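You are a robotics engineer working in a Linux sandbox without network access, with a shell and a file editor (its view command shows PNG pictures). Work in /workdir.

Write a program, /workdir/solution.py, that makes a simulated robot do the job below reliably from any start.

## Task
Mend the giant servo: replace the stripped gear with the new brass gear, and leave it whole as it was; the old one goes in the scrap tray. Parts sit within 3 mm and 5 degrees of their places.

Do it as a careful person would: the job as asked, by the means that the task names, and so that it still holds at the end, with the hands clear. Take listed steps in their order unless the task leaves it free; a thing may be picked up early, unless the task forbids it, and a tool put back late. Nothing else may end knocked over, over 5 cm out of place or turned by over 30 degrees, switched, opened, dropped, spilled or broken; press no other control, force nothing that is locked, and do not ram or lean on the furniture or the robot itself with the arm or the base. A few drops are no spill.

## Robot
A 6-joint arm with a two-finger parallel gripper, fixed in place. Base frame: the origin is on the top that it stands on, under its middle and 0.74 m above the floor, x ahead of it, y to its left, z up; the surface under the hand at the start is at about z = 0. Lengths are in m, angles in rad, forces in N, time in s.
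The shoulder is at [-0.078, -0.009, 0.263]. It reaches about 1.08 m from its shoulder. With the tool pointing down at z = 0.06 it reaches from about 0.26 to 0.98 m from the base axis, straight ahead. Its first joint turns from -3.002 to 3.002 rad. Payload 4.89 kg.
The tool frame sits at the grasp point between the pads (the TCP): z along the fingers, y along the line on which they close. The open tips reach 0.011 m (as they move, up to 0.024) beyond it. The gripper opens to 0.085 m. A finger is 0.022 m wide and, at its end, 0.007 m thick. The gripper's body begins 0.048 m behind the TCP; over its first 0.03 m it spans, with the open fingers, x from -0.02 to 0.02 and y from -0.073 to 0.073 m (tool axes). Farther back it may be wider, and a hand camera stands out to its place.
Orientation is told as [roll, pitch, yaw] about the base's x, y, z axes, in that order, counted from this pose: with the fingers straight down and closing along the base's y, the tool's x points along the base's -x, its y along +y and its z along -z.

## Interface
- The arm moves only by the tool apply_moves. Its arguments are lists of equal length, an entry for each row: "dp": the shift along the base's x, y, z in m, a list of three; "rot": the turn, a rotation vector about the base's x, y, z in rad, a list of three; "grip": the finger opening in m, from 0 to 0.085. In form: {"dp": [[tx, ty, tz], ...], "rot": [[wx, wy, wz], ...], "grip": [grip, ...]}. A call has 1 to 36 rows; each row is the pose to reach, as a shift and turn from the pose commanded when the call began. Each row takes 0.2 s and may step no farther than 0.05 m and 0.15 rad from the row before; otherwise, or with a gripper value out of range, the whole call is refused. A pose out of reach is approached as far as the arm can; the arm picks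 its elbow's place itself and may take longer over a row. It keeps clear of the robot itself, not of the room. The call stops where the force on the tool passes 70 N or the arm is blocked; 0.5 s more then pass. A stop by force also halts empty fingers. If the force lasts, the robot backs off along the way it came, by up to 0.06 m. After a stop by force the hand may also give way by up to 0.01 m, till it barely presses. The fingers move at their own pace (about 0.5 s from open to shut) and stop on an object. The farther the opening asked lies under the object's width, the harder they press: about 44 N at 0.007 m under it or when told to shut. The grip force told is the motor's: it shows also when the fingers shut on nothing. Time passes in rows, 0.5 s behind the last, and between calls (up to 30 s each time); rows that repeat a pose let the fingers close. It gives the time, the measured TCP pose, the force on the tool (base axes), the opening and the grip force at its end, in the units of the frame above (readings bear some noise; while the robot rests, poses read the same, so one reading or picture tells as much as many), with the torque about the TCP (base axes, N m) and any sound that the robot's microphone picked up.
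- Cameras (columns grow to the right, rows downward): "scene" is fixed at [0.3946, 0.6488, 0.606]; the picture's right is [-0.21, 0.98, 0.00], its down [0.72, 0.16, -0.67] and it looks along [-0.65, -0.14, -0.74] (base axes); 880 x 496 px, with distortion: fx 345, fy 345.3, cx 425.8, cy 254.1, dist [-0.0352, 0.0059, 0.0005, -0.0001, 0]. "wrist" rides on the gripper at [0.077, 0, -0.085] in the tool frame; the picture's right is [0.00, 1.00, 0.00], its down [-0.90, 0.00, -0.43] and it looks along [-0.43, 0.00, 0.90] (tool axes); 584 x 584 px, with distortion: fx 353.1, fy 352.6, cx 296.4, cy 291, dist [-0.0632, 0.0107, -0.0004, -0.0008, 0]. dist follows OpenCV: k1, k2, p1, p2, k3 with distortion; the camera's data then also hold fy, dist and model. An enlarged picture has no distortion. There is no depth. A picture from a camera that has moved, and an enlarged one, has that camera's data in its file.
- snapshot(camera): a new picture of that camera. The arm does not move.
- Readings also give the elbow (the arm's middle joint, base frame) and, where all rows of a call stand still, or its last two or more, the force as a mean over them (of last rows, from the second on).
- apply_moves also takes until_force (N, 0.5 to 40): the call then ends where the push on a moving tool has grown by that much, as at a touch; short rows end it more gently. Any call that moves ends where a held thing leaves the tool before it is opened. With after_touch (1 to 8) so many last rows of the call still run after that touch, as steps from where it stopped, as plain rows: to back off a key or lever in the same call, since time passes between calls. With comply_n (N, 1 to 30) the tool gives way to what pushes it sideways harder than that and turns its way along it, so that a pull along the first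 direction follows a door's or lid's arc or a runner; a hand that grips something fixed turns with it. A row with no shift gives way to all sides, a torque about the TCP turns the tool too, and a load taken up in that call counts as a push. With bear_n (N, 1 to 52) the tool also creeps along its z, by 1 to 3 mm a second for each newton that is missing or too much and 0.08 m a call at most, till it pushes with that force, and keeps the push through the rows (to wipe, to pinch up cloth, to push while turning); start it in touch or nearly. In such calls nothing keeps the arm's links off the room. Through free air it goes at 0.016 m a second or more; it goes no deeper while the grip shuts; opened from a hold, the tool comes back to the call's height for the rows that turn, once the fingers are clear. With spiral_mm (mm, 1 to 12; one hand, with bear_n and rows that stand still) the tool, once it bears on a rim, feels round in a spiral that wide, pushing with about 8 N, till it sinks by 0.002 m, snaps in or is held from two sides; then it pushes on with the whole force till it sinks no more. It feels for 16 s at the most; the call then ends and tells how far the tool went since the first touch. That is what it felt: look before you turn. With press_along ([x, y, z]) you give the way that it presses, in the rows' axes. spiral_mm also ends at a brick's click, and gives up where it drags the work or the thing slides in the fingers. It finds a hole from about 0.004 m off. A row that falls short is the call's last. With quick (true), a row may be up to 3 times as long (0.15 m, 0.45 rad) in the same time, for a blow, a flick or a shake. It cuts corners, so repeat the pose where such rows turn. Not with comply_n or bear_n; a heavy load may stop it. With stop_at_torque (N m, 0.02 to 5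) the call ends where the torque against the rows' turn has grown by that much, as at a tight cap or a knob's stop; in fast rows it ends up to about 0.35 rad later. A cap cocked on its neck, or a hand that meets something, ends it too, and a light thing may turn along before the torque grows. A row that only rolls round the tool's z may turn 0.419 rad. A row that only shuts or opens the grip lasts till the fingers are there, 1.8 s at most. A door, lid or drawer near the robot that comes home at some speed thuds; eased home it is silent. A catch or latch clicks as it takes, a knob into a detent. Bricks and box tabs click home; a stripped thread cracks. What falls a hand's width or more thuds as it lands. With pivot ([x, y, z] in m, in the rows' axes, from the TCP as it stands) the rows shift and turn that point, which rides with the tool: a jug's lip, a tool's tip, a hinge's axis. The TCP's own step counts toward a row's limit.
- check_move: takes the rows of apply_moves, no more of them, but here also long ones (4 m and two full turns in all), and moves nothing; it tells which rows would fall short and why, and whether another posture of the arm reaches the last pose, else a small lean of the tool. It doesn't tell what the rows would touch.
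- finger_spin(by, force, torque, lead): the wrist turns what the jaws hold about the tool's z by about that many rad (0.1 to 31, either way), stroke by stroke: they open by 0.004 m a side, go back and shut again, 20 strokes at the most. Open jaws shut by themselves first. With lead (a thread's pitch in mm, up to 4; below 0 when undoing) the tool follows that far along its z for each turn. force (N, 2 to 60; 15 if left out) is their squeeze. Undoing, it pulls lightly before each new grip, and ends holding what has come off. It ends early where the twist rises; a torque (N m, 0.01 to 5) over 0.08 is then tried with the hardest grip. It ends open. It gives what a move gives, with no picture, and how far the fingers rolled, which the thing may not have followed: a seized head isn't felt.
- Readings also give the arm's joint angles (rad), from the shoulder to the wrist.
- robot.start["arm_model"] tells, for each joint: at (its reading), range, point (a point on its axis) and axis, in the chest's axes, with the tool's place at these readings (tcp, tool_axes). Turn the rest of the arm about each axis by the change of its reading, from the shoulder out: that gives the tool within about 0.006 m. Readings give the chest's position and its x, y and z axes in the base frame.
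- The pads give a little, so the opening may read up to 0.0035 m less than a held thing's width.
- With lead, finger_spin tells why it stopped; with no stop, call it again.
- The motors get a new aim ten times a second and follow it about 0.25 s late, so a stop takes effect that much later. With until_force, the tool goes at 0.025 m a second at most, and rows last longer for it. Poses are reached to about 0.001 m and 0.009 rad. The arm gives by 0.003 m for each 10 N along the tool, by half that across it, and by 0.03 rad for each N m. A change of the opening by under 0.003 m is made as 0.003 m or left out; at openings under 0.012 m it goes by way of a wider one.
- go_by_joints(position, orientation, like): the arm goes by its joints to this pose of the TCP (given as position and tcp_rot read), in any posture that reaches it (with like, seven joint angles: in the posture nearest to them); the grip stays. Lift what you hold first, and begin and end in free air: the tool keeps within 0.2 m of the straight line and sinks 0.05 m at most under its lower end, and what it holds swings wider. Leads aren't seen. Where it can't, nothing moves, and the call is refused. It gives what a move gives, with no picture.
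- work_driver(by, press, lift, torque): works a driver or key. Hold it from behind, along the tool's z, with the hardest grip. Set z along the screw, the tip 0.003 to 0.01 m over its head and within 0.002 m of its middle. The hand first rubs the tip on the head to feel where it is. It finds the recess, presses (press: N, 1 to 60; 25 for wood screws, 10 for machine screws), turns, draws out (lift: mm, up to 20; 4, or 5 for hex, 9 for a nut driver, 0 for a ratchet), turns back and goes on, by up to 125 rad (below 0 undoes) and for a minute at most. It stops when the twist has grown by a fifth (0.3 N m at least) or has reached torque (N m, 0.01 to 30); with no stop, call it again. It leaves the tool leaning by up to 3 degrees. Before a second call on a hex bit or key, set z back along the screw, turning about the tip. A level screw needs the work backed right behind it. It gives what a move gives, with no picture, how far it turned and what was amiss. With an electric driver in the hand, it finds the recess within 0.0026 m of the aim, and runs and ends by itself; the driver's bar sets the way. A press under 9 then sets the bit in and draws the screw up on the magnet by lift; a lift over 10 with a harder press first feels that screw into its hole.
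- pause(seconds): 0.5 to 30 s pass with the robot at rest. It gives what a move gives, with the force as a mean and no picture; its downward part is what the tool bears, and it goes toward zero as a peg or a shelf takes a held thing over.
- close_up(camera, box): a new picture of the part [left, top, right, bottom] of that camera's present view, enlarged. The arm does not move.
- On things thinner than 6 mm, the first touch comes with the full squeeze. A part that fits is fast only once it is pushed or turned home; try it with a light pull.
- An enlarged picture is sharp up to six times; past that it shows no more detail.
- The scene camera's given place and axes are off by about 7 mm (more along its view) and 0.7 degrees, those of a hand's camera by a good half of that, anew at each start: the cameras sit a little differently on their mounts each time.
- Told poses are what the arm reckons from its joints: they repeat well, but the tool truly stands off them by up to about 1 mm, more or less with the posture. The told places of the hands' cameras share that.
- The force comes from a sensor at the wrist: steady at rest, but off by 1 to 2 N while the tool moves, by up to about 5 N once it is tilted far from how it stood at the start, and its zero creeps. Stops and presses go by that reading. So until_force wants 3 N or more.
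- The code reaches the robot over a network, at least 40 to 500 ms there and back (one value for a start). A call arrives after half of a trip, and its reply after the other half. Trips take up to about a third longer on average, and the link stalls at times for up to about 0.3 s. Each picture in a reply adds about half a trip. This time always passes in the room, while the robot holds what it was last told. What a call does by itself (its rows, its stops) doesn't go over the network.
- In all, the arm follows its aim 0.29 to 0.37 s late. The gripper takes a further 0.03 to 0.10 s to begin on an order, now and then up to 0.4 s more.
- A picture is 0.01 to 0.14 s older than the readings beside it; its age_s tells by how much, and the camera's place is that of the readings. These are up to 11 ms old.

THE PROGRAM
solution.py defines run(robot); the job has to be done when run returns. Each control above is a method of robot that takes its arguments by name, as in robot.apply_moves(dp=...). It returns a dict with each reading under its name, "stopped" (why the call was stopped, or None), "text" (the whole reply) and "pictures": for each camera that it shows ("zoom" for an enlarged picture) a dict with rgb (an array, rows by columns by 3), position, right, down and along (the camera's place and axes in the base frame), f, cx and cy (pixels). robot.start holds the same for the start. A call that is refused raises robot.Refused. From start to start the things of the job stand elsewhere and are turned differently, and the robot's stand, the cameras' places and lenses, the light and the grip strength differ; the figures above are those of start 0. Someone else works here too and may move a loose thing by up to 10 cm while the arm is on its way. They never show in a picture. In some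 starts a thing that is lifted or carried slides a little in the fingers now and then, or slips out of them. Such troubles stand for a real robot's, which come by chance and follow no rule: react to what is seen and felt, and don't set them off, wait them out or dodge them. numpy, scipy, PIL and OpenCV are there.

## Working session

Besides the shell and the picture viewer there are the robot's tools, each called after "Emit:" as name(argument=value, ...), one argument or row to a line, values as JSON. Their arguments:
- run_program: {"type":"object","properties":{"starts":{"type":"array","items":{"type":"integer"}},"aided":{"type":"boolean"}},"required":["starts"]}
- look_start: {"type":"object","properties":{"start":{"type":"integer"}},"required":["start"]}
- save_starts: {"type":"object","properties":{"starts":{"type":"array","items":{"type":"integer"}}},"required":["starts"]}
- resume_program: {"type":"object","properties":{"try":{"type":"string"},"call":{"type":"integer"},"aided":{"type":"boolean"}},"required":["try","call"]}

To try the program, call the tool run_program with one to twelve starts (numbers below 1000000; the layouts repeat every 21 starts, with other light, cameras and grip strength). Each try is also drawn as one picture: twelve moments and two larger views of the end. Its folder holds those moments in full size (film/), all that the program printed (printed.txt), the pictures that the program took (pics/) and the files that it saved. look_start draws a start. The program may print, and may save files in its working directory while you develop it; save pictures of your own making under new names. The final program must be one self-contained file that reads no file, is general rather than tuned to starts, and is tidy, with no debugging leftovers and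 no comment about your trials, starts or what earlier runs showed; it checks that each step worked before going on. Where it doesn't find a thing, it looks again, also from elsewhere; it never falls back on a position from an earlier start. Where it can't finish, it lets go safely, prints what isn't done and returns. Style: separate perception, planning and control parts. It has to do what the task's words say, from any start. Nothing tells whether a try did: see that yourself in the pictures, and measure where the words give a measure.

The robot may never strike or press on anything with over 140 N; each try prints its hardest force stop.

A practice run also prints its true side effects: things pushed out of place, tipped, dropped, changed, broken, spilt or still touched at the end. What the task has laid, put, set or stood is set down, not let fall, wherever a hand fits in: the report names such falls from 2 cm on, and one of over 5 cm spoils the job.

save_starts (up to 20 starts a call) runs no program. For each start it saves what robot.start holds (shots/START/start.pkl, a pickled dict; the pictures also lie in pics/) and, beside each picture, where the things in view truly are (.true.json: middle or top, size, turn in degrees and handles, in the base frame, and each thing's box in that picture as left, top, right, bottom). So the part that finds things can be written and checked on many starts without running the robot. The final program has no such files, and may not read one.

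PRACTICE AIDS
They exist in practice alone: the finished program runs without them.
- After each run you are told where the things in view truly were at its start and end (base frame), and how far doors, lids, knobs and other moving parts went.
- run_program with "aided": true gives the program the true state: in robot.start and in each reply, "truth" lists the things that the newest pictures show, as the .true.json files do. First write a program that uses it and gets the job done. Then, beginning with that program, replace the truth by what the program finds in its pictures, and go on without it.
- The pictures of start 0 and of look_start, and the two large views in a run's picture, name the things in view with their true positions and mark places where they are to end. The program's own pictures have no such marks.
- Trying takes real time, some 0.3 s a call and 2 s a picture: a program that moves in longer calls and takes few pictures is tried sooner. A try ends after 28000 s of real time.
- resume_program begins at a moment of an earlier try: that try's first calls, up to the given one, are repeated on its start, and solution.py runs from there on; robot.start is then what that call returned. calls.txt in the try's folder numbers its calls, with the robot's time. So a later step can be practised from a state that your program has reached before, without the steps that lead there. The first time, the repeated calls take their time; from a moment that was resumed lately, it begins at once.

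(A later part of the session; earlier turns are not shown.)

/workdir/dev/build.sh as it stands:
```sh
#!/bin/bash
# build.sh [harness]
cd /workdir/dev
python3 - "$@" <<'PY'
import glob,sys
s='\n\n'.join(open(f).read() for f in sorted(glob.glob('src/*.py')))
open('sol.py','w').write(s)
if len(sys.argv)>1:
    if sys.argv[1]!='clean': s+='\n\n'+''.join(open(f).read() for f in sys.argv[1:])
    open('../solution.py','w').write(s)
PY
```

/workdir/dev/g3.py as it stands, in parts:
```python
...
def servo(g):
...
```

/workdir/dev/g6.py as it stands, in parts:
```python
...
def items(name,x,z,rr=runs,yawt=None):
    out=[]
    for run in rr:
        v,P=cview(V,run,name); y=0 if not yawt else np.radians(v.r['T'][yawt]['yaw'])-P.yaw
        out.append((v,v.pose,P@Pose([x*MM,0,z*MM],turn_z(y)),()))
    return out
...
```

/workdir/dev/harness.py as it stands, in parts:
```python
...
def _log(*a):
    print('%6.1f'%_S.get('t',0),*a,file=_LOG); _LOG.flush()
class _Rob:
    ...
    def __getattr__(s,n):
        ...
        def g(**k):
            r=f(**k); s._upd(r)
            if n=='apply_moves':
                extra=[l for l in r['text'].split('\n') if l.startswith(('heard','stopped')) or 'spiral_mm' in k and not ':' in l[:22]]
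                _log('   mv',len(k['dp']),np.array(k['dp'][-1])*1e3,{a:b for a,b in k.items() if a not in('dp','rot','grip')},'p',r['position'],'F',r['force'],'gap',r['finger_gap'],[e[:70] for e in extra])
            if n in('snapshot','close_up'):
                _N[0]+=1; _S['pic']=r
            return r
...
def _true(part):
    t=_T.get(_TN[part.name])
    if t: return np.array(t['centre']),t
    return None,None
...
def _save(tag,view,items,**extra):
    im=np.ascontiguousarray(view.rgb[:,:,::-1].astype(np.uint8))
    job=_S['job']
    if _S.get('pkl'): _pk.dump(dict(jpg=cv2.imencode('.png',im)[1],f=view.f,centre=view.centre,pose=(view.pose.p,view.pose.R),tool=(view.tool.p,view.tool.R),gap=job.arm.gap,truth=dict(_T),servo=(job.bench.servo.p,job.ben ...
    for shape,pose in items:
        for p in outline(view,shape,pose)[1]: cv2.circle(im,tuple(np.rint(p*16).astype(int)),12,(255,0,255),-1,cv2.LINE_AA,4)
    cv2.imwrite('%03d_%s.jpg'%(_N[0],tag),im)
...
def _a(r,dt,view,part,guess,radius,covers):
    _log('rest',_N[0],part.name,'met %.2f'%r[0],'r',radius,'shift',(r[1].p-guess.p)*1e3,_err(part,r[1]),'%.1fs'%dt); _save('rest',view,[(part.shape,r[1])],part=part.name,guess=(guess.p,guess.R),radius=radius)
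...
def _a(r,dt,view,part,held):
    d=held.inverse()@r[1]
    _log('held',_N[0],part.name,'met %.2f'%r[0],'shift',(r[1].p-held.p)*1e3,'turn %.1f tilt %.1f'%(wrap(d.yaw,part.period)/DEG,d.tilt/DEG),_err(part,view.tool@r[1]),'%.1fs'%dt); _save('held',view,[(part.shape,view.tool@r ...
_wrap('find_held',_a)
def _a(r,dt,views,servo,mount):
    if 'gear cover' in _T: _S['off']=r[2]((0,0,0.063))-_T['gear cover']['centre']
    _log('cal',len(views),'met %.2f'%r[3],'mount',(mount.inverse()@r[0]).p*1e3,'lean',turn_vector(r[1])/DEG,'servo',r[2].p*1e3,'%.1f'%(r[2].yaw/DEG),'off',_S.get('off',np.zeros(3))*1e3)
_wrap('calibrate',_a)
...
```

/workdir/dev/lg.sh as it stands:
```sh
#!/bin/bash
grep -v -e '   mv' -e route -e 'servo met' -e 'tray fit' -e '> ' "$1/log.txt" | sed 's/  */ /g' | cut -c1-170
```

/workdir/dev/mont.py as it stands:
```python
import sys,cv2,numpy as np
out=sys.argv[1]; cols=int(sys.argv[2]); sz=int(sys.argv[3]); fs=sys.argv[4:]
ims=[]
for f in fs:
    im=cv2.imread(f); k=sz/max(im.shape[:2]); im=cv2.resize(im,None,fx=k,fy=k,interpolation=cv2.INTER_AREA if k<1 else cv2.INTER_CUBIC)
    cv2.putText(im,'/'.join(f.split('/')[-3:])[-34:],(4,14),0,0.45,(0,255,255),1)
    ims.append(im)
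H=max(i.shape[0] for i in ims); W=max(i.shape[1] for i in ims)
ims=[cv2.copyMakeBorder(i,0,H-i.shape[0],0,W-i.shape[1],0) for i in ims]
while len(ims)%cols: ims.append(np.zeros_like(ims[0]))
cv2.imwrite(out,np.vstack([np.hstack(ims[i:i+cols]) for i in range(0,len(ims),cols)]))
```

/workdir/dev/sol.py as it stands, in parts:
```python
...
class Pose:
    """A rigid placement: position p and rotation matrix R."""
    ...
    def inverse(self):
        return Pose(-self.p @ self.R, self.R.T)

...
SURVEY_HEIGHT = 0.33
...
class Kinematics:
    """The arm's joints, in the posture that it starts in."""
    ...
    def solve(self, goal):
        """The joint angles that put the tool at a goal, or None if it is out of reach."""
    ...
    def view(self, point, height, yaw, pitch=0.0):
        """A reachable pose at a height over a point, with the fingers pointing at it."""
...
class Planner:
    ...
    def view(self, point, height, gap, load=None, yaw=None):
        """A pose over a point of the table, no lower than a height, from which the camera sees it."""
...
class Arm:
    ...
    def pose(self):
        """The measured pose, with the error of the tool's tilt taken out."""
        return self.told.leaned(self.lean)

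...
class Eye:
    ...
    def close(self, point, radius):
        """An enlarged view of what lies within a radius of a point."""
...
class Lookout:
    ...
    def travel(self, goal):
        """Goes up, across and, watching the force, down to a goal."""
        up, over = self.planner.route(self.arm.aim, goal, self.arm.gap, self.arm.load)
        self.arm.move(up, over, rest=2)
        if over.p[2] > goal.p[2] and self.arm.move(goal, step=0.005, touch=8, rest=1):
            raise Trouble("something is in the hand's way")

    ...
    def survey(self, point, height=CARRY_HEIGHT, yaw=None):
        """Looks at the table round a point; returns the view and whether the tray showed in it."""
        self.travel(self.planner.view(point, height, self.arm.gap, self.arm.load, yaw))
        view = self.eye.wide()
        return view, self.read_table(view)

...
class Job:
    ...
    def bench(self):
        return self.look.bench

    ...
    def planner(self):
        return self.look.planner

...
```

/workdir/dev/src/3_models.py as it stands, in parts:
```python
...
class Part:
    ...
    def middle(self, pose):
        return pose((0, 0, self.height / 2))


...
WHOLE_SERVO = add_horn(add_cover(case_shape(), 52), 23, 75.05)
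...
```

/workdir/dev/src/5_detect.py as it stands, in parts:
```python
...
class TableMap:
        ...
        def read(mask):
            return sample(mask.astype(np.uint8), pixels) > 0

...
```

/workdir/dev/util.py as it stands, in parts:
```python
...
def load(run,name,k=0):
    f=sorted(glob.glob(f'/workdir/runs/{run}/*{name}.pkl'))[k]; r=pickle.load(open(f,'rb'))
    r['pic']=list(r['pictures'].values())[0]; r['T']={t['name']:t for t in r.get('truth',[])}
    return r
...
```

View /tmp/m.png

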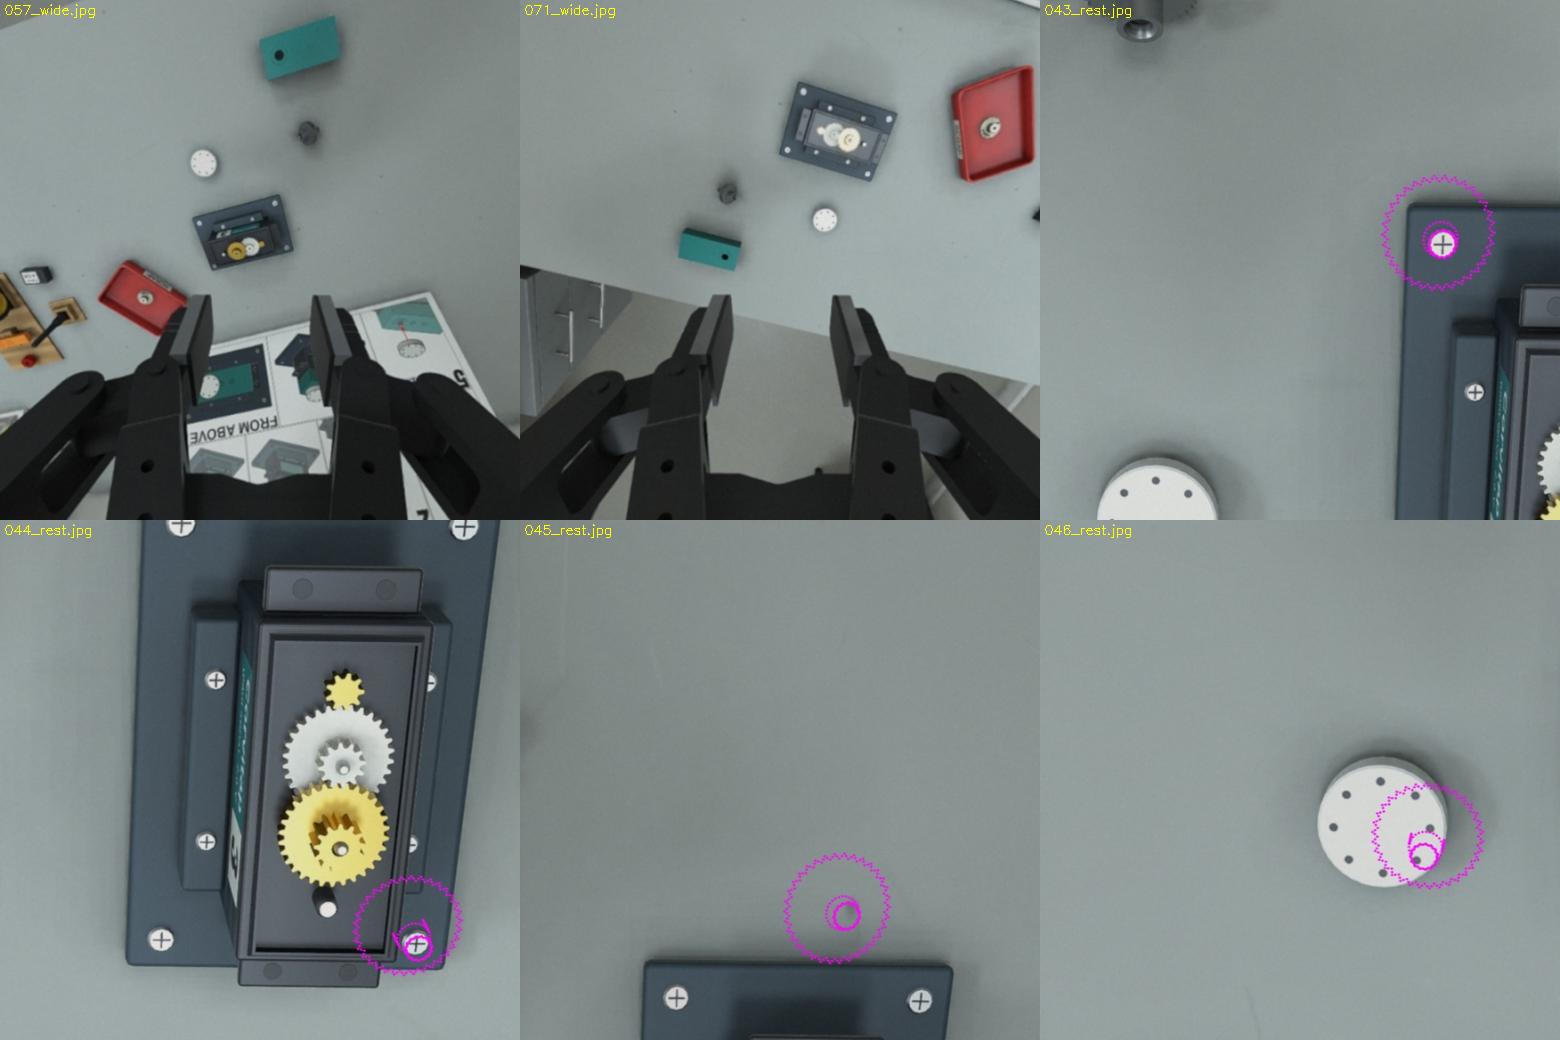

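```bash
cd /workdir/dev && cat > drops.py <<'EOF'

# ---- injected drops (practice only)
_RNG=np.random.default_rng(); _HAZ=float(1/45); _MAXDROPS=6; _DATASET=True
_S['drops']=0
_ga=_Rob.__getattr__
def _ga2(s,n):
    g=_ga(s,n)
    if n!='apply_moves': return g
    def h(**k):
        job=_S['job']; arm=job.arm
        if arm.load and _S['drops']<_MAXDROPS and k.get('until_force',8) in (8,) and len(k['dp'])>1 and not _S.get('safe'):
            part=arm.load[0]; fast='until_force' not in k
            for i in range(len(k['dp'])):
                if _RNG.random()<_HAZ*(3 if fast else 1):
                    _S['drops']+=1
                    m=min(len(k['dp']),i+3); k2=dict(k)
                    k2['dp']=k['dp'][:m]; k2['rot']=k['rot'][:m]; k2['grip']=k['grip'][:i]+[part.width+0.012]*(m-i)
                    r=g(**k2)
                    r=g(dp=[[0,0,0]],rot=[[0,0,0]],grip=[k['grip'][0]])
                    r=dict(r); r['stopped']='the held thing left the tool'
                    _log('INJECT',part.name,'row',i,'of',len(k['dp']),'fast' if fast else 'slow',job.bench.servo.inverse()(r['position'])*1e3)
                    return r
        return g(**k)
    return h
_Rob.__getattr__=_ga2
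class _Done(BaseException): pass
_bo2=Job.back_off
def _b2(self,t):
    _bo2(self,t)
    if isinstance(t,Dropped):
        look=self.look; part=t.part
        look.survey(t.pose.p,SURVEY_HEIGHT)
        c,tr=_true(part); loc=self.bench.servo.inverse()(c)*1e3
        _log('LANDED',part.name,loc,'tilt',tr['tilt'])
        fine=tr['tilt']<3 and (abs(loc[2]-part.height/2*1e3)<2.5 or np.linalg.norm(loc-part.middle(part.seat)*1e3)<3)
        if not fine and _DATASET:
            for h,o in ((0.33,0),(0.33,1.3),(0.16,1.3),(0.16,-1.3),(0.135,0)):
                try: look.travel(self.planner.view(c,h,self.arm.gap,None,self.planner.heading+o))
                except Trouble: continue
                v=look.eye.close(c,1.3*part.radius+(0.045 if h>0.3 else 0.02))
                _save('data',v,[],part=part.name,bodies=[(p.name,q.p,q.R) for p,q in self.bench.places.items()],tray=(self.bench.tray.p,self.bench.tray.R) if self.bench.tray else None)
            raise _Done()
Job.back_off=_b2
_run=run
def run(robot):
    try: _run(robot)
    except _Done: print('dataset taken')
EOF
./build.sh harness.py drops.py; cat > sm2.sh <<'EOF'
#!/bin/bash
for d in /workdir/runs/$1_start*; do echo == $(basename $d) $(tail -2 $d/printed.txt | cut -c1-60); /workdir/dev/lg.sh $d | grep -e INJECT -e LANDED -e TROUBLE -e Error | grep -v 'slipped out'; done
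EOF
chmod +x sm2.sh
```

```text
(no output)
```

Emit:
run_program(
  starts=[100,101,102,103,105,106,107,108,109,110,111,112],
  aided=true,
)

```text
start 100: the program ran to its end; ended at 129 s after 81 calls; force stops 0; side effects: none; picture: runs/013_start100/film.png
truly, at the start (base frame, m): new brass gear middle [0.251, -0.659, 0.006], turned 88.0 degrees; gear cover middle [0.257, -0.479, 0.063], turned -45.0 degrees; horn disc middle [0.273, -0.495, 0.081], turned -45.0 degrees; scrap tray top [0.391, -0.573, 0.004], turned -142.0 degrees; servo leaflet middle [0.423, -0.225, 0.133], turned -35.0 degrees
truly, at the end (base frame, m): new brass gear middle [0.251, -0.659, 0.006], turned 88.0 degrees; output gear middle [0.283, -0.492, 0.067], turned -57.0 degrees; gear cover middle [0.097, -0.509, 0.011], turned -45.0 degrees; horn disc middle [0.307, -0.378, 0.006], turned -45.0 degrees; stripped gear middle [0.26, -0.482, 0.063], turned -45.0 degrees; scrap tray top [0.391, -0.573, 0.004], turned -142.0 degrees; scrap tray middle [0.391, -0.573, 0.011], turned -142.0 degrees; servo leaflet middle [0.423, -0.225, 0.133], turned -35.0 degrees; rover aerial middle [0.511, -0.659, 0.044], turned -45.0 degrees; aerial block middle [0.511, -0.659, 0.007], turned -45.0 degrees; rover receiver middle [0.464, -0.714, 0.008], turned -55.0 degrees; rover wheel middle [0.527, -0.753, 0.032], turned 158.0 degrees; motor clamp middle [0.596, -0.721, 0.017], turned -45.0 degrees; wheel rack middle [0.583, -0.733, 0.009], turned -45.0 degrees; thumb nut middle [0.631, -0.685, 0.012], turned -45.0 degrees; rover wheel middle [0.564, -0.79, 0.032], turned 158.0 degrees
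dataset taken

start 101: the program ran to its end; ended at 118 s after 81 calls; force stops 0; side effects: none; picture: runs/013_start101/film.png
truly, at the start (base frame, m): new brass gear middle [0.094, 0.634, -0.054], turned 162.0 degrees; gear cover middle [0.054, 0.752, 0.003], turned 45.0 degrees; horn disc middle [0.071, 0.768, 0.021], turned 45.0 degrees; scrap tray top [0.137, 0.916, -0.056], turned -10.0 degrees
truly, at the end (base frame, m): new brass gear middle [0.094, 0.634, -0.054], turned 162.0 degrees; gear cover middle [0.054, 0.752, 0.003], turned 45.0 degrees; horn disc middle [0.07, 0.768, 0.022], turned 45.0 degrees; scrap tray top [0.137, 0.916, -0.056], turned -10.0 degrees; scrap tray middle [0.137, 0.916, -0.049], turned -10.0 degrees; servo leaflet middle [-0.16, 0.911, 0.073], turned 47.0 degrees; rover aerial middle [0.235, 1.006, -0.016], turned 45.0 degrees; aerial block middle [0.235, 1.006, -0.053], turned 45.0 degrees; rover receiver middle [0.29, 0.959, -0.052], turned 35.0 degrees; rover wheel middle [0.329, 1.022, -0.028], turned -112.0 degrees
Trying again, since the horn disc slipped out of the fingers.
Stopped, since the horn disc is not to be seen. Not done: take off the horn disc; take off the gear cover; take out the output gear; put the stripped gear in the scrap tray; fit the brass gear; put back the output gear; put back the gear cover; put back the horn disc; see that the stripped gear is still in the tray.
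t 117.3 pics 55 cpu 19

start 102: the program ran to its end; ended at 106 s after 78 calls; force stops 0; side effects: none; picture: runs/013_start102/film.png
truly, at the start (base frame, m): new brass gear middle [0.579, -0.357, 0.006], turned -127.0 degrees; gear cover middle [0.398, -0.337, 0.063], turned -45.0 degrees; horn disc middle [0.414, -0.354, 0.081], turned -45.0 degrees; scrap tray top [0.49, -0.465, 0.004], turned 36.0 degrees; scrap tray middle [0.49, -0.465, 0.011], turned 36.0 degrees; rover receiver middle [0.605, -0.573, 0.008], turned -55.0 degrees; rover aerial middle [0.652, -0.518, 0.044], turned -45.0 degrees
truly, at the end (base frame, m): new brass gear middle [0.579, -0.357, 0.006], turned -127.0 degrees; output gear middle [0.414, -0.354, 0.067], turned -45.0 degrees; gear cover middle [0.398, -0.338, 0.064], turned -45.0 degrees; horn disc middle [0.298, -0.387, 0.006], turned -45.0 degrees; scrap tray top [0.49, -0.465, 0.004], turned 36.0 degrees; scrap tray middle [0.49, -0.465, 0.011], turned 36.0 degrees; servo leaflet middle [0.674, -0.16, 0.133], turned -59.0 degrees; rover aerial middle [0.652, -0.518, 0.044], turned -45.0 degrees; aerial block middle [0.652, -0.518, 0.007], turned -45.0 degrees; rover receiver middle [0.605, -0.573, 0.008], turned -55.0 degrees; rover wheel middle [0.668, -0.612, 0.032], turned 158.0 degrees
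Trying again, since the gear cover slipped out of the fingers.
Trying again, since no way to grip the gear cover.
Trying again, since no way to grip the gear cover.
Trying again, since no way to grip the gear cover.
Trying again, since no way to grip the gear cover.
Trying again, since no way to grip the gear cover.
Stopped, since no way to grip the gear cover. Not done: take off the gear cover; take out the output gear; put the stripped gear in the scrap tray; fit the brass gear; put back the output gear; put back the gear cover; put back the horn disc; see that the stripped gear is still in the tray.
t 106.3 pics 32 cpu 23

start 103: the program ran to its end; ended at 117 s after 68 calls; force stops 0; side effects: none; picture: runs/013_start103/film.png
truly, at the start (base frame, m): new brass gear middle [0.33, -0.488, 0.006], turned 11.0 degrees; gear cover middle [0.327, -0.408, 0.063], turned -45.0 degrees; horn disc middle [0.344, -0.424, 0.081], turned -45.0 degrees; scrap tray top [0.476, -0.482, 0.004], turned 42.0 degrees; scrap tray middle [0.476, -0.482, 0.011], turned 42.0 degrees; rover receiver middle [0.535, -0.643, 0.008], turned -55.0 degrees; rover aerial middle [0.581, -0.588, 0.044], turned -45.0 degrees; aerial block middle [0.581, -0.588, 0.007], turned -45.0 degrees; rover wheel middle [0.597, -0.682, 0.032], turned 158.0 degrees
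truly, at the end (base frame, m): new brass gear middle [0.33, -0.488, 0.006], turned 11.0 degrees; output gear middle [0.344, -0.424, 0.067], turned -45.0 degrees; gear cover middle [0.369, -0.312, 0.017], turned -62.0 degrees; horn disc middle [0.402, -0.329, 0.006], turned -33.0 degrees; stripped gear middle [0.331, -0.412, 0.063], turned -45.0 degrees; scrap tray top [0.476, -0.482, 0.004], turned 42.0 degrees; servo leaflet middle [0.557, -0.257, 0.133], turned -52.0 degrees; scrap tray middle [0.476, -0.482, 0.011], turned 42.0 degrees
Trying again, since the horn disc slipped out of the fingers.
dataset taken

start 105: the program ran to its end; ended at 312 s after 181 calls; force stops 0; side effects: none; picture: runs/013_start105/film.png
truly, at the start (base frame, m): new brass gear middle [0.311, 0.573, 0.006], turned -136.0 degrees; gear cover middle [0.257, 0.52, 0.063], turned 90.0 degrees; horn disc middle [0.257, 0.543, 0.081], turned 90.0 degrees; scrap tray top [0.269, 0.705, 0.004], turned 106.0 degrees; scrap tray middle [0.269, 0.705, 0.011], turned 106.0 degrees
truly, at the end (base frame, m): new brass gear middle [0.257, 0.525, 0.063], turned -56.0 degrees; output gear middle [0.242, 0.403, 0.013], turned 92.0 degrees; gear cover middle [0.332, 0.51, 0.011], turned 99.0 degrees; horn disc middle [0.147, 0.491, 0.006], turned 78.0 degrees; stripped gear middle [0.268, 0.704, 0.01], turned 90.0 degrees; scrap tray top [0.269, 0.705, 0.004], turned 106.0 degrees; servo leaflet middle [-0.062, 0.534, 0.133], turned 102.0 degrees; scrap tray middle [0.269, 0.705, 0.011], turned 106.0 degrees; aerial block middle [0.205, 0.827, 0.007], turned 90.0 degrees
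Trying again, since the gear cover slipped out of the fingers.
Trying again, since the brass gear slipped out of the fingers.
Trying again, since the output gear slipped out of the fingers.
dataset taken

start 106: the program ran to its end; ended at 176 s after 109 calls; force stops 0; side effects: none; picture: runs/013_start106/film.png
truly, at the start (base frame, m): new brass gear middle [0.505, -0.003, 0.006], turned 10.0 degrees; gear cover middle [0.52, -0.057, 0.063], turned 0.0 degrees; horn disc middle [0.543, -0.057, 0.081], turned 0.0 degrees; scrap tray top [0.651, 0.003, 0.004], turned -83.0 degrees; servo leaflet middle [0.51, 0.215, 0.133], turned -3.0 degrees; scrap tray middle [0.651, 0.003, 0.011], turned -83.0 degrees
truly, at the end (base frame, m): new brass gear middle [0.505, -0.003, 0.006], turned 10.0 degrees; output gear middle [0.346, -0.185, 0.011], turned -15.0 degrees; gear cover middle [0.449, -0.209, 0.011], turned 23.0 degrees; horn disc middle [0.45, 0.054, 0.006], turned 0.0 degrees; stripped gear middle [0.525, -0.057, 0.063], turned 0.0 degrees; scrap tray top [0.651, 0.003, 0.004], turned -83.0 degrees; scrap tray middle [0.651, 0.003, 0.011], turned -83.0 degrees; servo leaflet middle [0.51, 0.215, 0.133], turned -3.0 degrees
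Trying again, since the gear cover slipped out of the fingers.
dataset taken

start 107: the program ran to its end; ended at 54 s after 27 calls; force stops 0; side effects: none; picture: runs/013_start107/film.png
truly, at the start (base frame, m): new brass gear middle [0.777, -0.653, -0.054], turned 177.0 degrees; gear cover middle [0.693, -0.57, 0.003], turned -90.0 degrees; horn disc middle [0.693, -0.593, 0.021], turned -90.0 degrees; scrap tray top [0.595, -0.714, -0.056], turned -127.0 degrees
truly, at the end (base frame, m): new brass gear middle [0.777, -0.653, -0.054], turned 177.0 degrees; gear cover middle [0.693, -0.57, 0.003], turned -90.0 degrees; horn disc middle [0.693, -0.593, 0.021], turned -90.0 degrees; scrap tray top [0.595, -0.714, -0.056], turned -127.0 degrees; servo leaflet middle [0.969, -0.61, 0.073], turned -103.0 degrees; scrap tray middle [0.595, -0.714, -0.049], turned -127.0 degrees; rover aerial middle [0.745, -0.877, -0.016], turned -90.0 degrees
Stopped, since the arm did not get there (out of reach). Not done: take off the horn disc; take off the gear cover; take out the output gear; put the stripped gear in the scrap tray; fit the brass gear; put back the output gear; put back the gear cover; put back the horn disc; see that the stripped gear is still in the tray.
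The hand is not clear, since the arm did not get there (out of reach).
t 53.5 pics 15 cpu 16

start 108: the program ran to its end; ended at 88 s after 75 calls; force stops 0; side effects: none; picture: runs/013_start108/film.png
truly, at the start (base frame, m): new brass gear middle [0.702, -0.487, -0.054], turned 63.0 degrees; gear cover middle [0.693, -0.57, 0.003], turned -90.0 degrees; horn disc middle [0.693, -0.593, 0.021], turned -90.0 degrees; scrap tray top [0.654, -0.735, -0.056], turned -122.0 degrees
truly, at the end (base frame, m): new brass gear middle [0.702, -0.487, -0.054], turned 63.0 degrees; gear cover middle [0.693, -0.57, 0.003], turned -90.0 degrees; horn disc middle [0.693, -0.593, 0.022], turned -90.0 degrees; scrap tray top [0.654, -0.735, -0.056], turned -122.0 degrees; scrap tray middle [0.654, -0.735, -0.049], turned -122.0 degrees; servo leaflet middle [1.001, -0.541, 0.073], turned -85.0 degrees; rover aerial middle [0.745, -0.877, -0.016], turned -90.0 degrees; aerial block middle [0.745, -0.877, -0.053], turned -90.0 degrees; rover receiver middle [0.673, -0.883, -0.052], turned -100.0 degrees; rover wheel middle [0.69, -0.955, -0.028], turned 113.0 degrees
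Trying again, since the horn disc slipped out of the fingers.
Stopped, since the horn disc is not to be seen. Not done: take off the horn disc; take off the gear cover; take out the output gear; put the stripped gear in the scrap tray; fit the brass gear; put back the output gear; put back the gear cover; put back the horn disc; see that the stripped gear is still in the tray.
t 87.8 pics 49 cpu 21

start 109: the program ran to its end; ended at 152 s after 85 calls; force stops 0; side effects: none; picture: runs/013_start109/film.png
truly, at the start (base frame, m): new brass gear middle [0.593, -0.641, -0.054], turned -7.0 degrees; gear cover middle [0.693, -0.57, 0.003], turned -90.0 degrees; horn disc middle [0.693, -0.593, 0.021], turned -90.0 degrees; scrap tray top [0.704, -0.753, -0.056], turned -71.0 degrees
truly, at the end (base frame, m): new brass gear middle [0.593, -0.641, -0.054], turned -7.0 degrees; output gear middle [0.693, -0.593, 0.007], turned -90.0 degrees; gear cover middle [0.693, -0.57, 0.004], turned -91.0 degrees; horn disc middle [0.583, -0.55, -0.054], turned -90.0 degrees; scrap tray top [0.704, -0.753, -0.056], turned -71.0 degrees; scrap tray middle [0.704, -0.753, -0.049], turned -71.0 degrees; servo leaflet middle [0.998, -0.671, 0.073], turned -86.0 degrees; rover aerial middle [0.745, -0.877, -0.016], turned -90.0 degrees; aerial block middle [0.745, -0.877, -0.053], turned -90.0 degrees; rover receiver middle [0.673, -0.883, -0.052], turned -100.0 degrees; rover wheel middle [0.69, -0.955, -0.028], turned 113.0 degrees
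Trying again, since the horn disc slipped out of the fingers.
Trying again, since the gear cover slipped out of the fingers.
Trying again, since no way to grip the gear cover.
Trying again, since no way to grip the gear cover.
Trying again, since no way to grip the gear cover.
Trying again, since no way to grip the gear cover.
Trying again, since no way to grip the gear cover.
Stopped, since no way to grip the gear cover. Not done: take off the gear cover; take out the output gear; put the stripped gear in the scrap tray; fit the brass gear; put back the output gear; put back the gear cover; put back the horn disc; see that the stripped gear is still in the tray.
t 152.1 pics 34 cpu 18

start 110: the program ran to its end; ended at 151 s after 88 calls; force stops 0; side effects: none; picture: runs/013_start110/film.png
truly, at the start (base frame, m): new brass gear middle [0.593, -0.29, 0.006], turned -19.0 degrees; gear cover middle [0.52, -0.157, 0.063], turned 0.0 degrees; horn disc middle [0.543, -0.157, 0.081], turned 0.0 degrees; scrap tray top [0.634, -0.17, 0.004], turned -98.0 degrees; servo leaflet middle [0.587, 0.074, 0.133], turned 0.0 degrees; scrap tray middle [0.634, -0.17, 0.011], turned -98.0 degrees
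truly, at the end (base frame, m): new brass gear middle [0.593, -0.29, 0.006], turned -19.0 degrees; output gear middle [0.382, -0.131, 0.011], turned 105.0 degrees; gear cover middle [0.503, -0.246, 0.011], turned -27.0 degrees; horn disc middle [0.42, -0.077, 0.006], turned 18.0 degrees; stripped gear middle [0.525, -0.157, 0.063], turned 0.0 degrees; scrap tray top [0.634, -0.17, 0.004], turned -98.0 degrees; scrap tray middle [0.634, -0.17, 0.011], turned -98.0 degrees; servo leaflet middle [0.587, 0.074, 0.133], turned 0.0 degrees
Trying again, since the gear cover slipped out of the fingers.
dataset taken

start 111: the program ran to its end; ended at 2 s after 1 calls; force stops 0; side effects: none; picture: runs/013_start111/film.png
truly, at the start (base frame, m): new brass gear middle [0.698, -0.472, -0.054], turned 41.0 degrees; gear cover middle [0.693, -0.57, 0.003], turned -90.0 degrees; horn disc middle [0.693, -0.593, 0.021], turned -90.0 degrees; scrap tray top [0.572, -0.713, -0.056], turned -75.0 degrees
truly, at the end (base frame, m): new brass gear middle [0.698, -0.472, -0.054], turned 41.0 degrees; gear cover middle [0.693, -0.57, 0.003], turned -90.0 degrees; horn disc middle [0.693, -0.593, 0.021], turned -90.0 degrees; scrap tray top [0.572, -0.713, -0.056], turned -75.0 degrees
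Stopped, since the arm did not get there (out of reach). Not done: take off the horn disc; take off the gear cover; take out the output gear; put the stripped gear in the scrap tray; fit the brass gear; put back the output gear; put back the gear cover; put back the horn disc; see that the stripped gear is still in the tray.
t 1.5 pics 0 cpu 1

start 112: the program ran to its end; ended at 270 s after 171 calls; force stops 0; side effects: none; picture: runs/013_start112/film.png
truly, at the start (base frame, m): new brass gear middle [0.576, -0.561, -0.054], turned 93.0 degrees; gear cover middle [0.693, -0.57, 0.003], turned -90.0 degrees; horn disc middle [0.693, -0.593, 0.021], turned -90.0 degrees; scrap tray top [0.624, -0.771, -0.056], turned -178.0 degrees
truly, at the end (base frame, m): new brass gear middle [0.884, -0.641, -0.054], turned 110.0 degrees; output gear middle [0.593, -0.63, -0.045], turned -90.0 degrees; gear cover middle [0.673, -0.409, -0.049], turned -89.0 degrees; horn disc middle [0.592, -0.49, -0.054], turned -90.0 degrees; stripped gear middle [0.609, -0.756, -0.05], turned -89.0 degrees; scrap tray top [0.624, -0.771, -0.056], turned -178.0 degrees; scrap tray middle [0.624, -0.771, -0.049], turned -178.0 degrees; servo leaflet middle [0.954, -0.465, 0.073], turned -78.0 degrees; rover aerial middle [0.745, -0.877, -0.016], turned -90.0 degrees; aerial block middle [0.745, -0.877, -0.053], turned -90.0 degrees; rover receiver middle [0.673, -0.883, -0.052], turned -100.0 degrees; rover wheel middle [0.69, -0.955, -0.028], turned 113.0 degrees
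Trying again, since the horn disc slipped out of the fingers.
Trying again, since the gear cover slipped out of the fingers.
Trying again, since the output gear slipped out of the fingers.
Trying again, since the brass gear slipped out of the fingers.
Trying again, since no way to grip the brass gear.
Trying again, since no way to grip the brass gear.
Trying again, since no way to grip the brass gear.
Trying again, since no way to grip the brass gear.
Trying again, since no way to grip the brass gear.
Stopped, since no way to grip the brass gear. Not done: fit the brass gear; put back the output gear; put back the gear cover; put back the horn disc; see that the stripped gear is still in the tray.
t 269.8 pics 62 cpu 44
```

```bash
cd /workdir; dev/sm2.sh 013
```

```text
== 013_start100 dataset taken
 105.8 INJECT output gear row 1 of 7 fast [-42.65 64.82 135.06]
 111.2 LANDED output gear [27.58 9.32 66.66] tilt 48
== 013_start101 Stopped, since the horn disc is not to be seen. Not done: ta t 117.3 pics 55 cpu 19
 50.9 INJECT horn disc row 0 of 6 fast [ 44.99 -70.93 135.2 ]
 57.3 LANDED horn disc [22.21 0.11 81.91] tilt 0
 100.7 TROUBLE the horn disc is not to be seen [([0.07, 0.768, 0.022], 0)] [136.6 734.7 269.7]
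== 013_start102 Stopped, since no way to grip the gear cover. Not done: take t 106.3 pics 32 cpu 23
 74.6 INJECT gear cover row 1 of 7 fast [-26.34 95.39 134.81]
 80.9 LANDED gear cover [-0.37 -0.29 63.81] tilt 0
 90.1 TROUBLE no way to grip the gear cover [([0.398, -0.338, 0.064], 0)] [ 370.4 -306.4 134.9]
 92.8 TROUBLE no way to grip the gear cover [([0.398, -0.338, 0.064], 0)] [ 368. -307.2 135.1]
 95.5 TROUBLE no way to grip the gear cover [([0.398, -0.338, 0.064], 0)] [ 368. -307.2 135.1]
 98.2 TROUBLE no way to grip the gear cover [([0.398, -0.338, 0.064], 0)] [ 368. -307.2 135.1]
 101.0 TROUBLE no way to grip the gear cover [([0.398, -0.338, 0.064], 0)] [ 366.2 -306. 134.9]
 103.7 TROUBLE no way to grip the gear cover [([0.398, -0.338, 0.064], 0)] [ 368.2 -307.1 135. ]
== 013_start103 Trying again, since the horn disc slipped out of the fingers dataset taken
 46.5 INJECT horn disc row 5 of 6 fast [ 0.63 106.24 135. ]
 52.5 LANDED horn disc [ -0.86 107.44 5.4 ] tilt 0
 89.1 INJECT gear cover row 0 of 4 fast [-98.58 113.26 134.8 ]
 96.2 LANDED gear cover [-38.34 96.84 16.4 ] tilt 11
== 013_start105 Trying again, since the output gear slipped out of the finge dataset taken
 82.3 INJECT gear cover row 3 of 7 fast [ -35.58 -129.82 134.92]
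 89.4 LANDED gear cover [ -9.51 -73.95 10.92] tilt 0
 211.8 INJECT brass gear row 2 of 5 fast [ 4.87 -0.07 103.72]
 220.1 LANDED brass gear [ 4.57 0.03 62.92] tilt 0
 252.1 INJECT output gear row 0 of 9 fast [-119.1 30.67 134.72]
 259.2 LANDED output gear [-120.39 30.17 14.92] tilt 0
 285.9 INJECT output gear row 2 of 9 fast [-48.41 15.49 135.52]
 291.9 LANDED output gear [-117.41 15.17 12.92] tilt 50
== 013_start106 Trying again, since the gear cover slipped out of the finger dataset taken
 77.8 INJECT gear cover row 1 of 7 fast [ -11.62 -105.16 135.33]
 83.5 LANDED gear cover [ 0.33 -1.15 63.43] tilt 0
 149.7 INJECT output gear row 0 of 3 fast [-109.16 -10.01 134.63]
 156.4 LANDED output gear [-173.48 -129.41 10.43] tilt 126
== 013_start107 The hand is not clear, since the arm did not get there (out t 53.5 pics 15 cpu 16
== 013_start108 Stopped, since the horn disc is not to be seen. Not done: ta t 87.8 pics 49 cpu 21
 47.2 INJECT horn disc row 0 of 6 fast [ 18.4 -73.34 135.07]
 52.8 LANDED horn disc [22.51 0.36 82.57] tilt 0
 78.6 TROUBLE the horn disc is not to be seen [([0.693, -0.593, 0.022], 0)] [ 619.4 -589.8 269.3]
== 013_start109 Stopped, since no way to grip the gear cover. Not done: take t 152.1 pics 34 cpu 18
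 61.5 INJECT horn disc row 1 of 2 fast [ -19.12 -110.07 61.14]
 72.0 LANDED horn disc [ -20.12 -109.77 6.24] tilt 0
 108.8 INJECT gear cover row 0 of 6 fast [-37.33 -66.18 134.44]
 116.5 LANDED gear cover [-0.13 0.23 64.24] tilt 0
 126.8 TROUBLE no way to grip the gear cover [([0.693, -0.57, 0.004], 0)] [ 670. -547.1 74.9]
 131.0 TROUBLE no way to grip the gear cover [([0.693, -0.57, 0.004], 0)] [ 672.6 -545.8 74.9]
 135.2 TROUBLE no way to grip the gear cover [([0.693, -0.57, 0.004], 0)] [ 692.4 -526.7 75.2]
 139.4 TROUBLE no way to grip the gear cover [([0.693, -0.57, 0.004], 0)] [ 693.1 -523.6 75.1]
 143.6 TROUBLE no way to grip the gear cover [([0.693, -0.57, 0.004], 0)] [ 693.1 -523.7 75.1]
 147.8 TROUBLE no way to grip the gear cover [([0.693, -0.57, 0.004], 0)] [ 693. -523.7 75.1]
== 013_start110 Trying again, since the gear cover slipped out of the finger dataset taken
 80.6 INJECT gear cover row 3 of 7 fast [ -16.45 -130.65 134.54]
 87.9 LANDED gear cover [-17.37 -89.34 10.54] tilt 0
 124.6 INJECT output gear row 2 of 3 fast [-108.87 10.54 135.14]
 130.5 LANDED output gear [-138.14 25.9 10.54] tilt 126
== 013_start111 Stopped, since the arm did not get there (out of reach). Not t 1.5 pics 0 cpu 1
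== 013_start112 Stopped, since no way to grip the brass gear. Not done: fit t 269.8 pics 62 cpu 44
 52.8 INJECT horn disc row 6 of 16 slow [-80.16 -99.79 90.48]
 61.1 LANDED horn disc [ -80.77 -100.88 5.98] tilt 0
 100.6 INJECT gear cover row 0 of 2 fast [-161.23 -18.86 64.58]
 110.2 LANDED gear cover [-161.24 -19.36 10.98] tilt 0
 146.4 INJECT output gear row 6 of 15 slow [ 59.23 -101. 90.48]
 154.6 LANDED output gear [ 59.24 -100.8 14.98] tilt 0
 230.4 INJECT brass gear row 3 of 7 slow [ 4.89 0.16 108.48]
 238.1 LANDED brass gear [ 72.14 190.12 5.98] tilt 0
 246.9 TROUBLE no way to grip the brass gear [([0.884, -0.641, -0.054], 0)] [ 846.1 -608.6 75.2]
 250.7 TROUBLE no way to grip the brass gear [([0.884, -0.641, -0.054], 0)] [ 846.8 -610.8 75.3]
 254.4 TROUBLE no way to grip the brass gear [([0.884, -0.641, -0.054], 0)] [ 846.8 -610.8 75.4]
 258.2 TROUBLE no way to grip the brass gear [([0.884, -0.641, -0.054], 0)] [ 846.8 -610.8 75.4]
 261.9 TROUBLE no way to grip the brass gear [([0.884, -0.641, -0.054], 0)] [ 846.8 -610.8 75.4]
 265.7 TROUBLE no way to grip the brass gear [([0.884, -0.641, -0.054], 0)] [ 846.8 -610.8 75.4]
```

```bash
cd /workdir; cat runs/013_start111/log.txt | cut -c1-250; cat runs/013_start111/calls.txt | cut -c1-300; echo; cat runs/013_start107/log.txt | cut -c1-230; head -30 runs/013_start107/calls.txt | cut -c1-200
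```

```text
   1.5    mv 4 [  0.    0.  140.7] {} p [0.0617, -0.4266, 0.364] F [0.2, 0.2, -0.1] gap 0.0851 []
1 1.5 s apply_moves

   1.7    mv 5 [  0.   0. 160.] {} p [0.4072, -0.371, 0.38] F [-0.4, 0.3, -0.3] gap 0.0852 []
   2.7    mv 1 [0. 0. 0.] {} p [0.4072, -0.3709, 0.3802] F [-0.3, 0.3, -0.1] gap 0.0852 []
   2.7 servo met 0.50 [ 660.74 -508.2   -19.56] -90
   2.7 servo met 0.21 [ 893.81 -750.51  -96.29] 94
   2.7 servo met 0.36 [ 919.64 -602.87  -23.94] 111
   2.7 servo met 0.32 [ 1227.17 -1263.52   -99.27] 137
  10.0    mv 14 [ 253.54 -137.2   -50.  ] {} p [0.6607, -0.5082, 0.3294] F [-0.2, 0.4, -0.2] gap 0.0852 []
  10.0 servo met 0.84 [ 692.88 -569.23  -59.37] -90
  10.0 tray fit 0.91 [ -0.36   2.55 -10.38] 0.3s
  10.0 = route 389 155 0.0s
  15.5    mv 12 [  32.14  -61.03 -234.37] {} p [0.6933, -0.5693, 0.0957] F [0.0, 0.3, 0.8] gap 0.0852 []
  15.5 = route 155 155 0.0s
  20.7    mv 21 [ 0.  0. -0.] {} p [0.6931, -0.5694, 0.0957] F [-0.1, 0.0, -0.4] gap 0.0852 []
  20.7 = route 155 155 0.0s
  24.5    mv 14 [ 0.04 38.33  0.  ] {} p [0.6928, -0.5311, 0.0961] F [0.2, -0.4, 0.6] gap 0.0852 []
  24.5 = route 155 155 0.0s
  27.1    mv 8 [ -6.84 -69.92   0.  ] {} p [0.6861, -0.6007, 0.0954] F [0.1, 0.5, 1.3] gap 0.0852 []
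  27.1 = route 155 155 0.0s
  29.2    mv 5 [ 6.8  31.59  0.  ] {} p [0.6931, -0.5693, 0.0956] F [0.2, 0.0, 0.3] gap 0.0852 []
  29.2 cal 5 met 0.53 mount [2.09 2.32 2.36] lean [-0.22  0.13  0.  ] servo [ 693.77 -570.86  -61.13] -91.0 off [ 0.77 -0.86 -1.13]
  29.2 servo met 0.00 [ 898.05 -437.23  -30.  ] 18
  29.2 servo met 0.35 [ 922.63 -757.71  -97.48] 59
  29.2 servo met 0.20 [ 963.71 -591.15  -55.58] 28
  29.2 servo met 0.00 [ 1203.53 -1021.73   -90.  ] 0
  40.8    mv 22 [ 94.18  25.91 171.87] {} p [0.7873, -0.5432, 0.2673] F [0.3, -0.2, -0.1] gap 0.0852 []
  43.3    mv 9 [34.25  9.42 62.5 ] {} p [0.8215, -0.5338, 0.3303] F [-0.8, -0.4, 1.1] gap 0.0852 []
  43.3 servo met 0.22 [ 927.19 -588.85    0.32] 75
  43.3 servo met 0.22 [ 866.36 -699.54  -16.79] -110
  43.3 servo met 0.86 [ 697.83 -570.93  -57.36] -90
  43.3 tray fit 0.83 [11.24  5.21 -8.37] 0.3s
  43.3 = route 387 155 0.0s
  52.3    mv 22 [ -69.66  -20.89 -131.08] {} p [0.781, -0.5442, 0.2584] F [0.5, 0.1, 0.0] gap 0.0852 []
  53.5    mv 18 [-83.17 -26.73 -95.76] {} p [0.7733, -0.5456, 0.2488] F [0.5, -0.3, -0.1] gap 0.0852 []
1 1.7 s apply_moves
2 2.7 s apply_moves
3 10.0 s apply_moves
4 10.2 s snapshot
5 10.4 s close_up
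6 15.5 s apply_moves
7 15.6 s close_up
8 20.7 s apply_moves
9 20.9 s close_up
10 24.5 s apply_moves
11 24.7 s close_up
12 27.1 s apply_moves
13 27.3 s close_up
14 29.2 s apply_moves
15 29.3 s close_up
16 30.8 s close_up
17 31.9 s close_up
18 33.4 s close_up
19 34.8 s close_up
20 40.8 s apply_moves
21 43.3 s apply_moves
22 43.5 s snapshot
23 43.8 s close_up
24 45.2 s close_up
25 46.8 s close_up
26 52.3 s apply_moves
27 53.5 s apply_moves
```

Emit:
save_starts(
  starts=[107,111],
)

```text
shots/107: start.pkl, pics/000_scene.true.json, pics/000_wrist.true.json
shots/111: start.pkl, pics/000_scene.true.json, pics/000_wrist.true.json
```

```bash
cd /workdir/dev; ls ../runs/013_start107/pics | head -40 | tr '\n' ' '; python3 - <<'EOF'
import pickle,numpy as np,sol as V
np.set_printoptions(precision=3,suppress=True)
s=pickle.load(open('../shots/111/start.pkl','rb')); k=V.Kinematics(s)
print(s['position'],s['joint angles'],k.low,k.high)
k.low-=0.2;k.high+=0.2
for z in (0.24,0.3,0.33,0.36,0.38): print(z,k.solve(V.Pose((0.0617,-0.4266,z),V.DOWN)))
import glob
for d in sorted(glob.glob('../shots/*/start.pkl'),key=lambda f:int(f.split('/')[2])):
    s=pickle.load(open(d,'rb')); print(d.split('/')[2],s['position'],s['tcp_rot'],end=' | ')
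EOF
cd ../runs/013_start107/pics; python3 ../../../dev/mont.py /tmp/m.png 3 520 $(ls *zoom*.png | head -6)
```

```text
000_scene.json 000_scene.png 000_wrist.json 000_wrist.png 005_wrist.json 005_wrist.png 006_zoom.json 006_zoom.png 009_zoom.json 009_zoom.png 012_zoom.json 012_zoom.png 014_zoom.json 014_zoom.png 017_zoom.json 017_zoom.png 019_zoom.json 019_zoom.png 020_zoom.json 020_zoom.png 021_zoom.json 021_zoom.png 022_zoom.json 022_zoom.png 024_zoom.json 024_zoom.png 028_wrist.json 028_wrist.png 029_zoom.json 029_zoom.png 030_zoom.json 030_zoom.png 031_zoom.json 031_zoom.png [0.0618, -0.4271, 0.2393] [-1.885, -0.066, 0.0, 2.19, 2.124, 1.571, -1.883] [-2.767 -1.458  0.235 -0.952 -2.767 -2.854] [2.767 1.755 2.662 4.565 2.767 2.854]
0.24 [-1.887 -0.069  2.19   2.121  1.571 -1.887]
0.3 [-1.887 -0.143  2.084  1.94   1.571 -1.887]
0.33 [-1.887 -0.169  2.024  1.855  1.571 -1.887]
0.36 [-1.887 -0.188  1.96   1.772  1.571 -1.887]
0.38 [-1.887 -0.196  1.915  1.718  1.571 -1.887]
0 [-0.1078, 0.5013, 0.3748] [0.0, 0.005, -0.002] | 1 [0.528, 0.3701, 0.287] [0.0, 0.002, 0.001] | 2 [0.4787, -0.3672, 0.2375] [-0.002, 0.0, 0.002] | 3 [0.1224, -0.4911, 0.2784] [0.0, 0.001, 0.0] | 4 [0.2123, -0.3932, 0.2197] [0.002, 0.002, 0.002] | 5 [0.6237, 0.0718, 0.3407] [0.0, 0.002, 0.0] | 6 [0.4582, -0.0577, 0.3115] [-0.002, 0.0, 0.002] | 7 [0.441, -0.3543, 0.2625] [0.0, 0.0, 0.0] | 8 [0.2891, -0.3718, 0.2386] [0.0, 0.0, 0.0] | 9 [0.4546, -0.332, 0.2659] [0.002, -0.001, 0.002] | 10 [0.3197, -0.4396, 0.3144] [-0.002, 0.0, 0.0] | 11 [0.3182, 0.4697, 0.2687] [0.0, 0.0, -0.002] | 12 [0.5867, -0.1739, 0.2593] [-0.002, 0.002, 0.0] | 13 [0.4546, 0.4062, 0.2989] [0.001, 0.0, -0.002] | 14 [0.3244, -0.3767, 0.2559] [0.0, 0.0, 0.002] | 15 [-0.1378, 0.3625, 0.3089] [0.0, 0.002, 0.0] | 16 [-0.0376, -0.5589,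 0.2686] [0.0, 0.0, 0.0] | 17 [0.2227, 0.4741, 0.2286] [0.0, 0.0, 0.0] | 18 [0.0599, -0.5919, 0.2968] [0.0, 0.0, -0.002] | 19 [0.0661, -0.5581, 0.2924] [0.0, 0.0, -0.002] | 107 [0.4072, -0.371, 0.22] [-0.002, -0.005, -0.002] | 111 [0.0618, -0.4271, 0.2393] [0.0, 0.0, -0.002] | 
```

View /tmp/m.png

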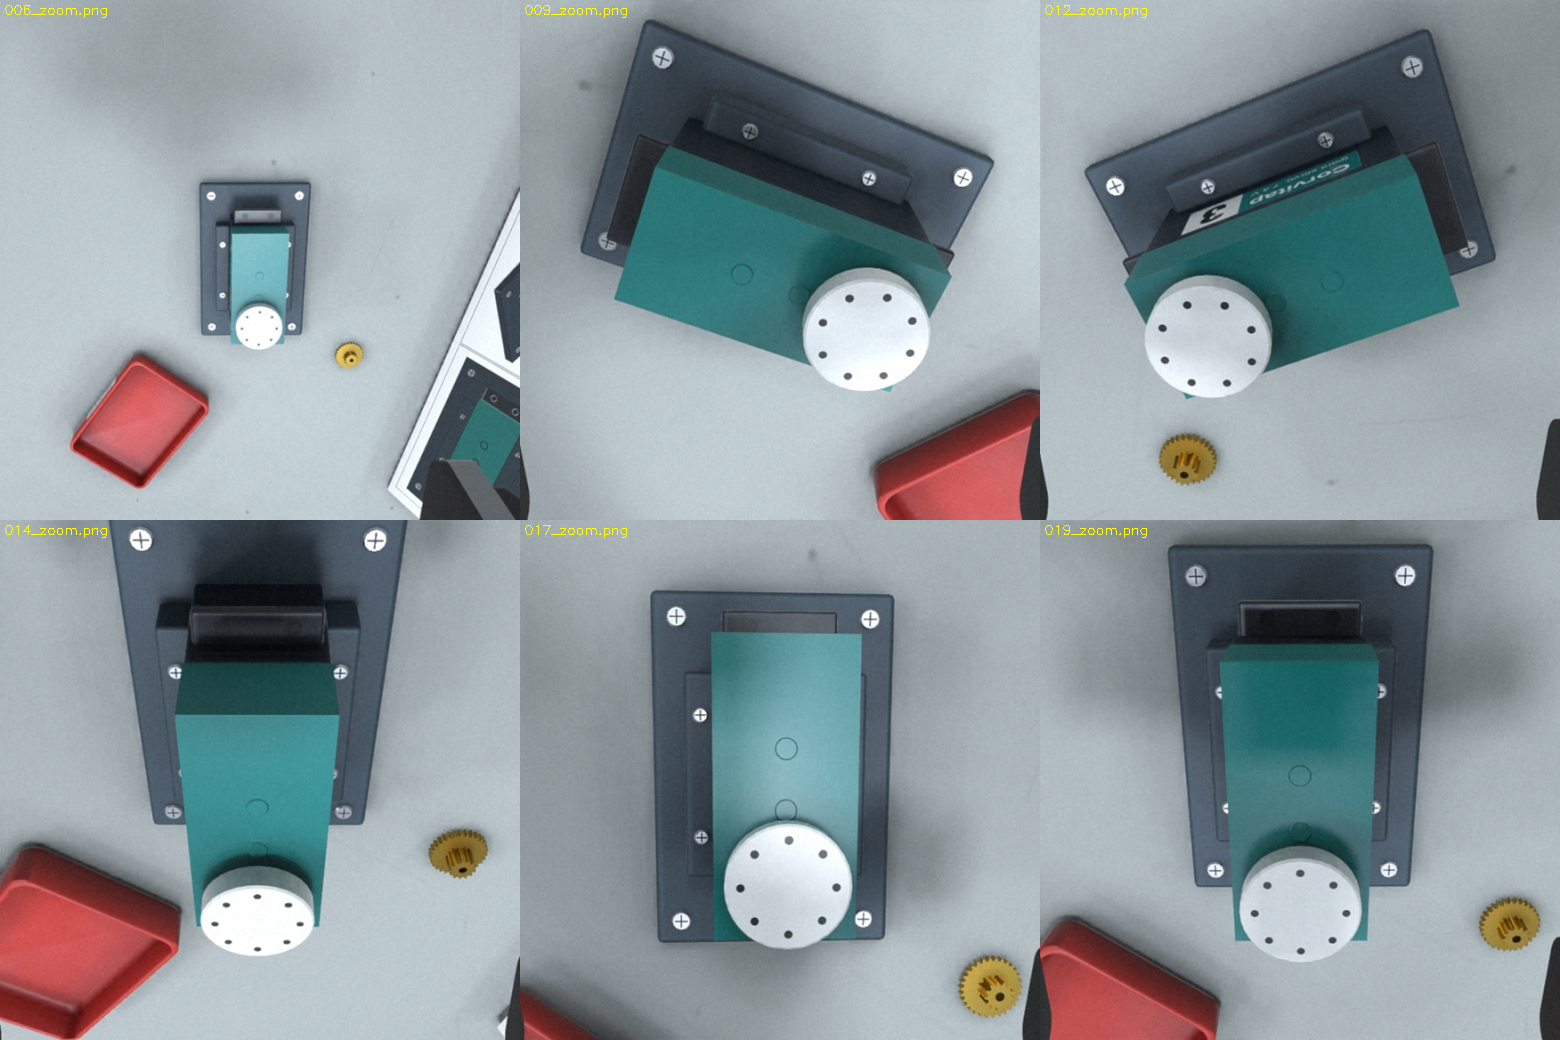

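```bash
cd /workdir/dev; python3 - <<'EOF'
p='harness.py'; s=open(p).read()
s=s.replace("""            if n in('snapshot','close_up'):""","""                if 'short' in r['text'] or np.linalg.norm(_S['job'].arm._aim.p+k['dp'][-1]-r['position'])>0.012 and not r['stopped']: _log('SHORT',r['text'].replace('\\n',' ; ')[:900])
            if n in('snapshot','close_up'):""")
s=s.replace("""def _a(r,dt,views,servo,mount):
""","""def _a(r,dt,views,servo,mount):
    for i,v in enumerate(views): _save('cal%d'%i,v,[(WHOLE_SERVO,r[2])],guess=(servo.p,servo.R),mount=(mount.p,mount.R))
""")
open(p,'w').write(s)
EOF
./build.sh harness.py
```

```text
(no output)
```

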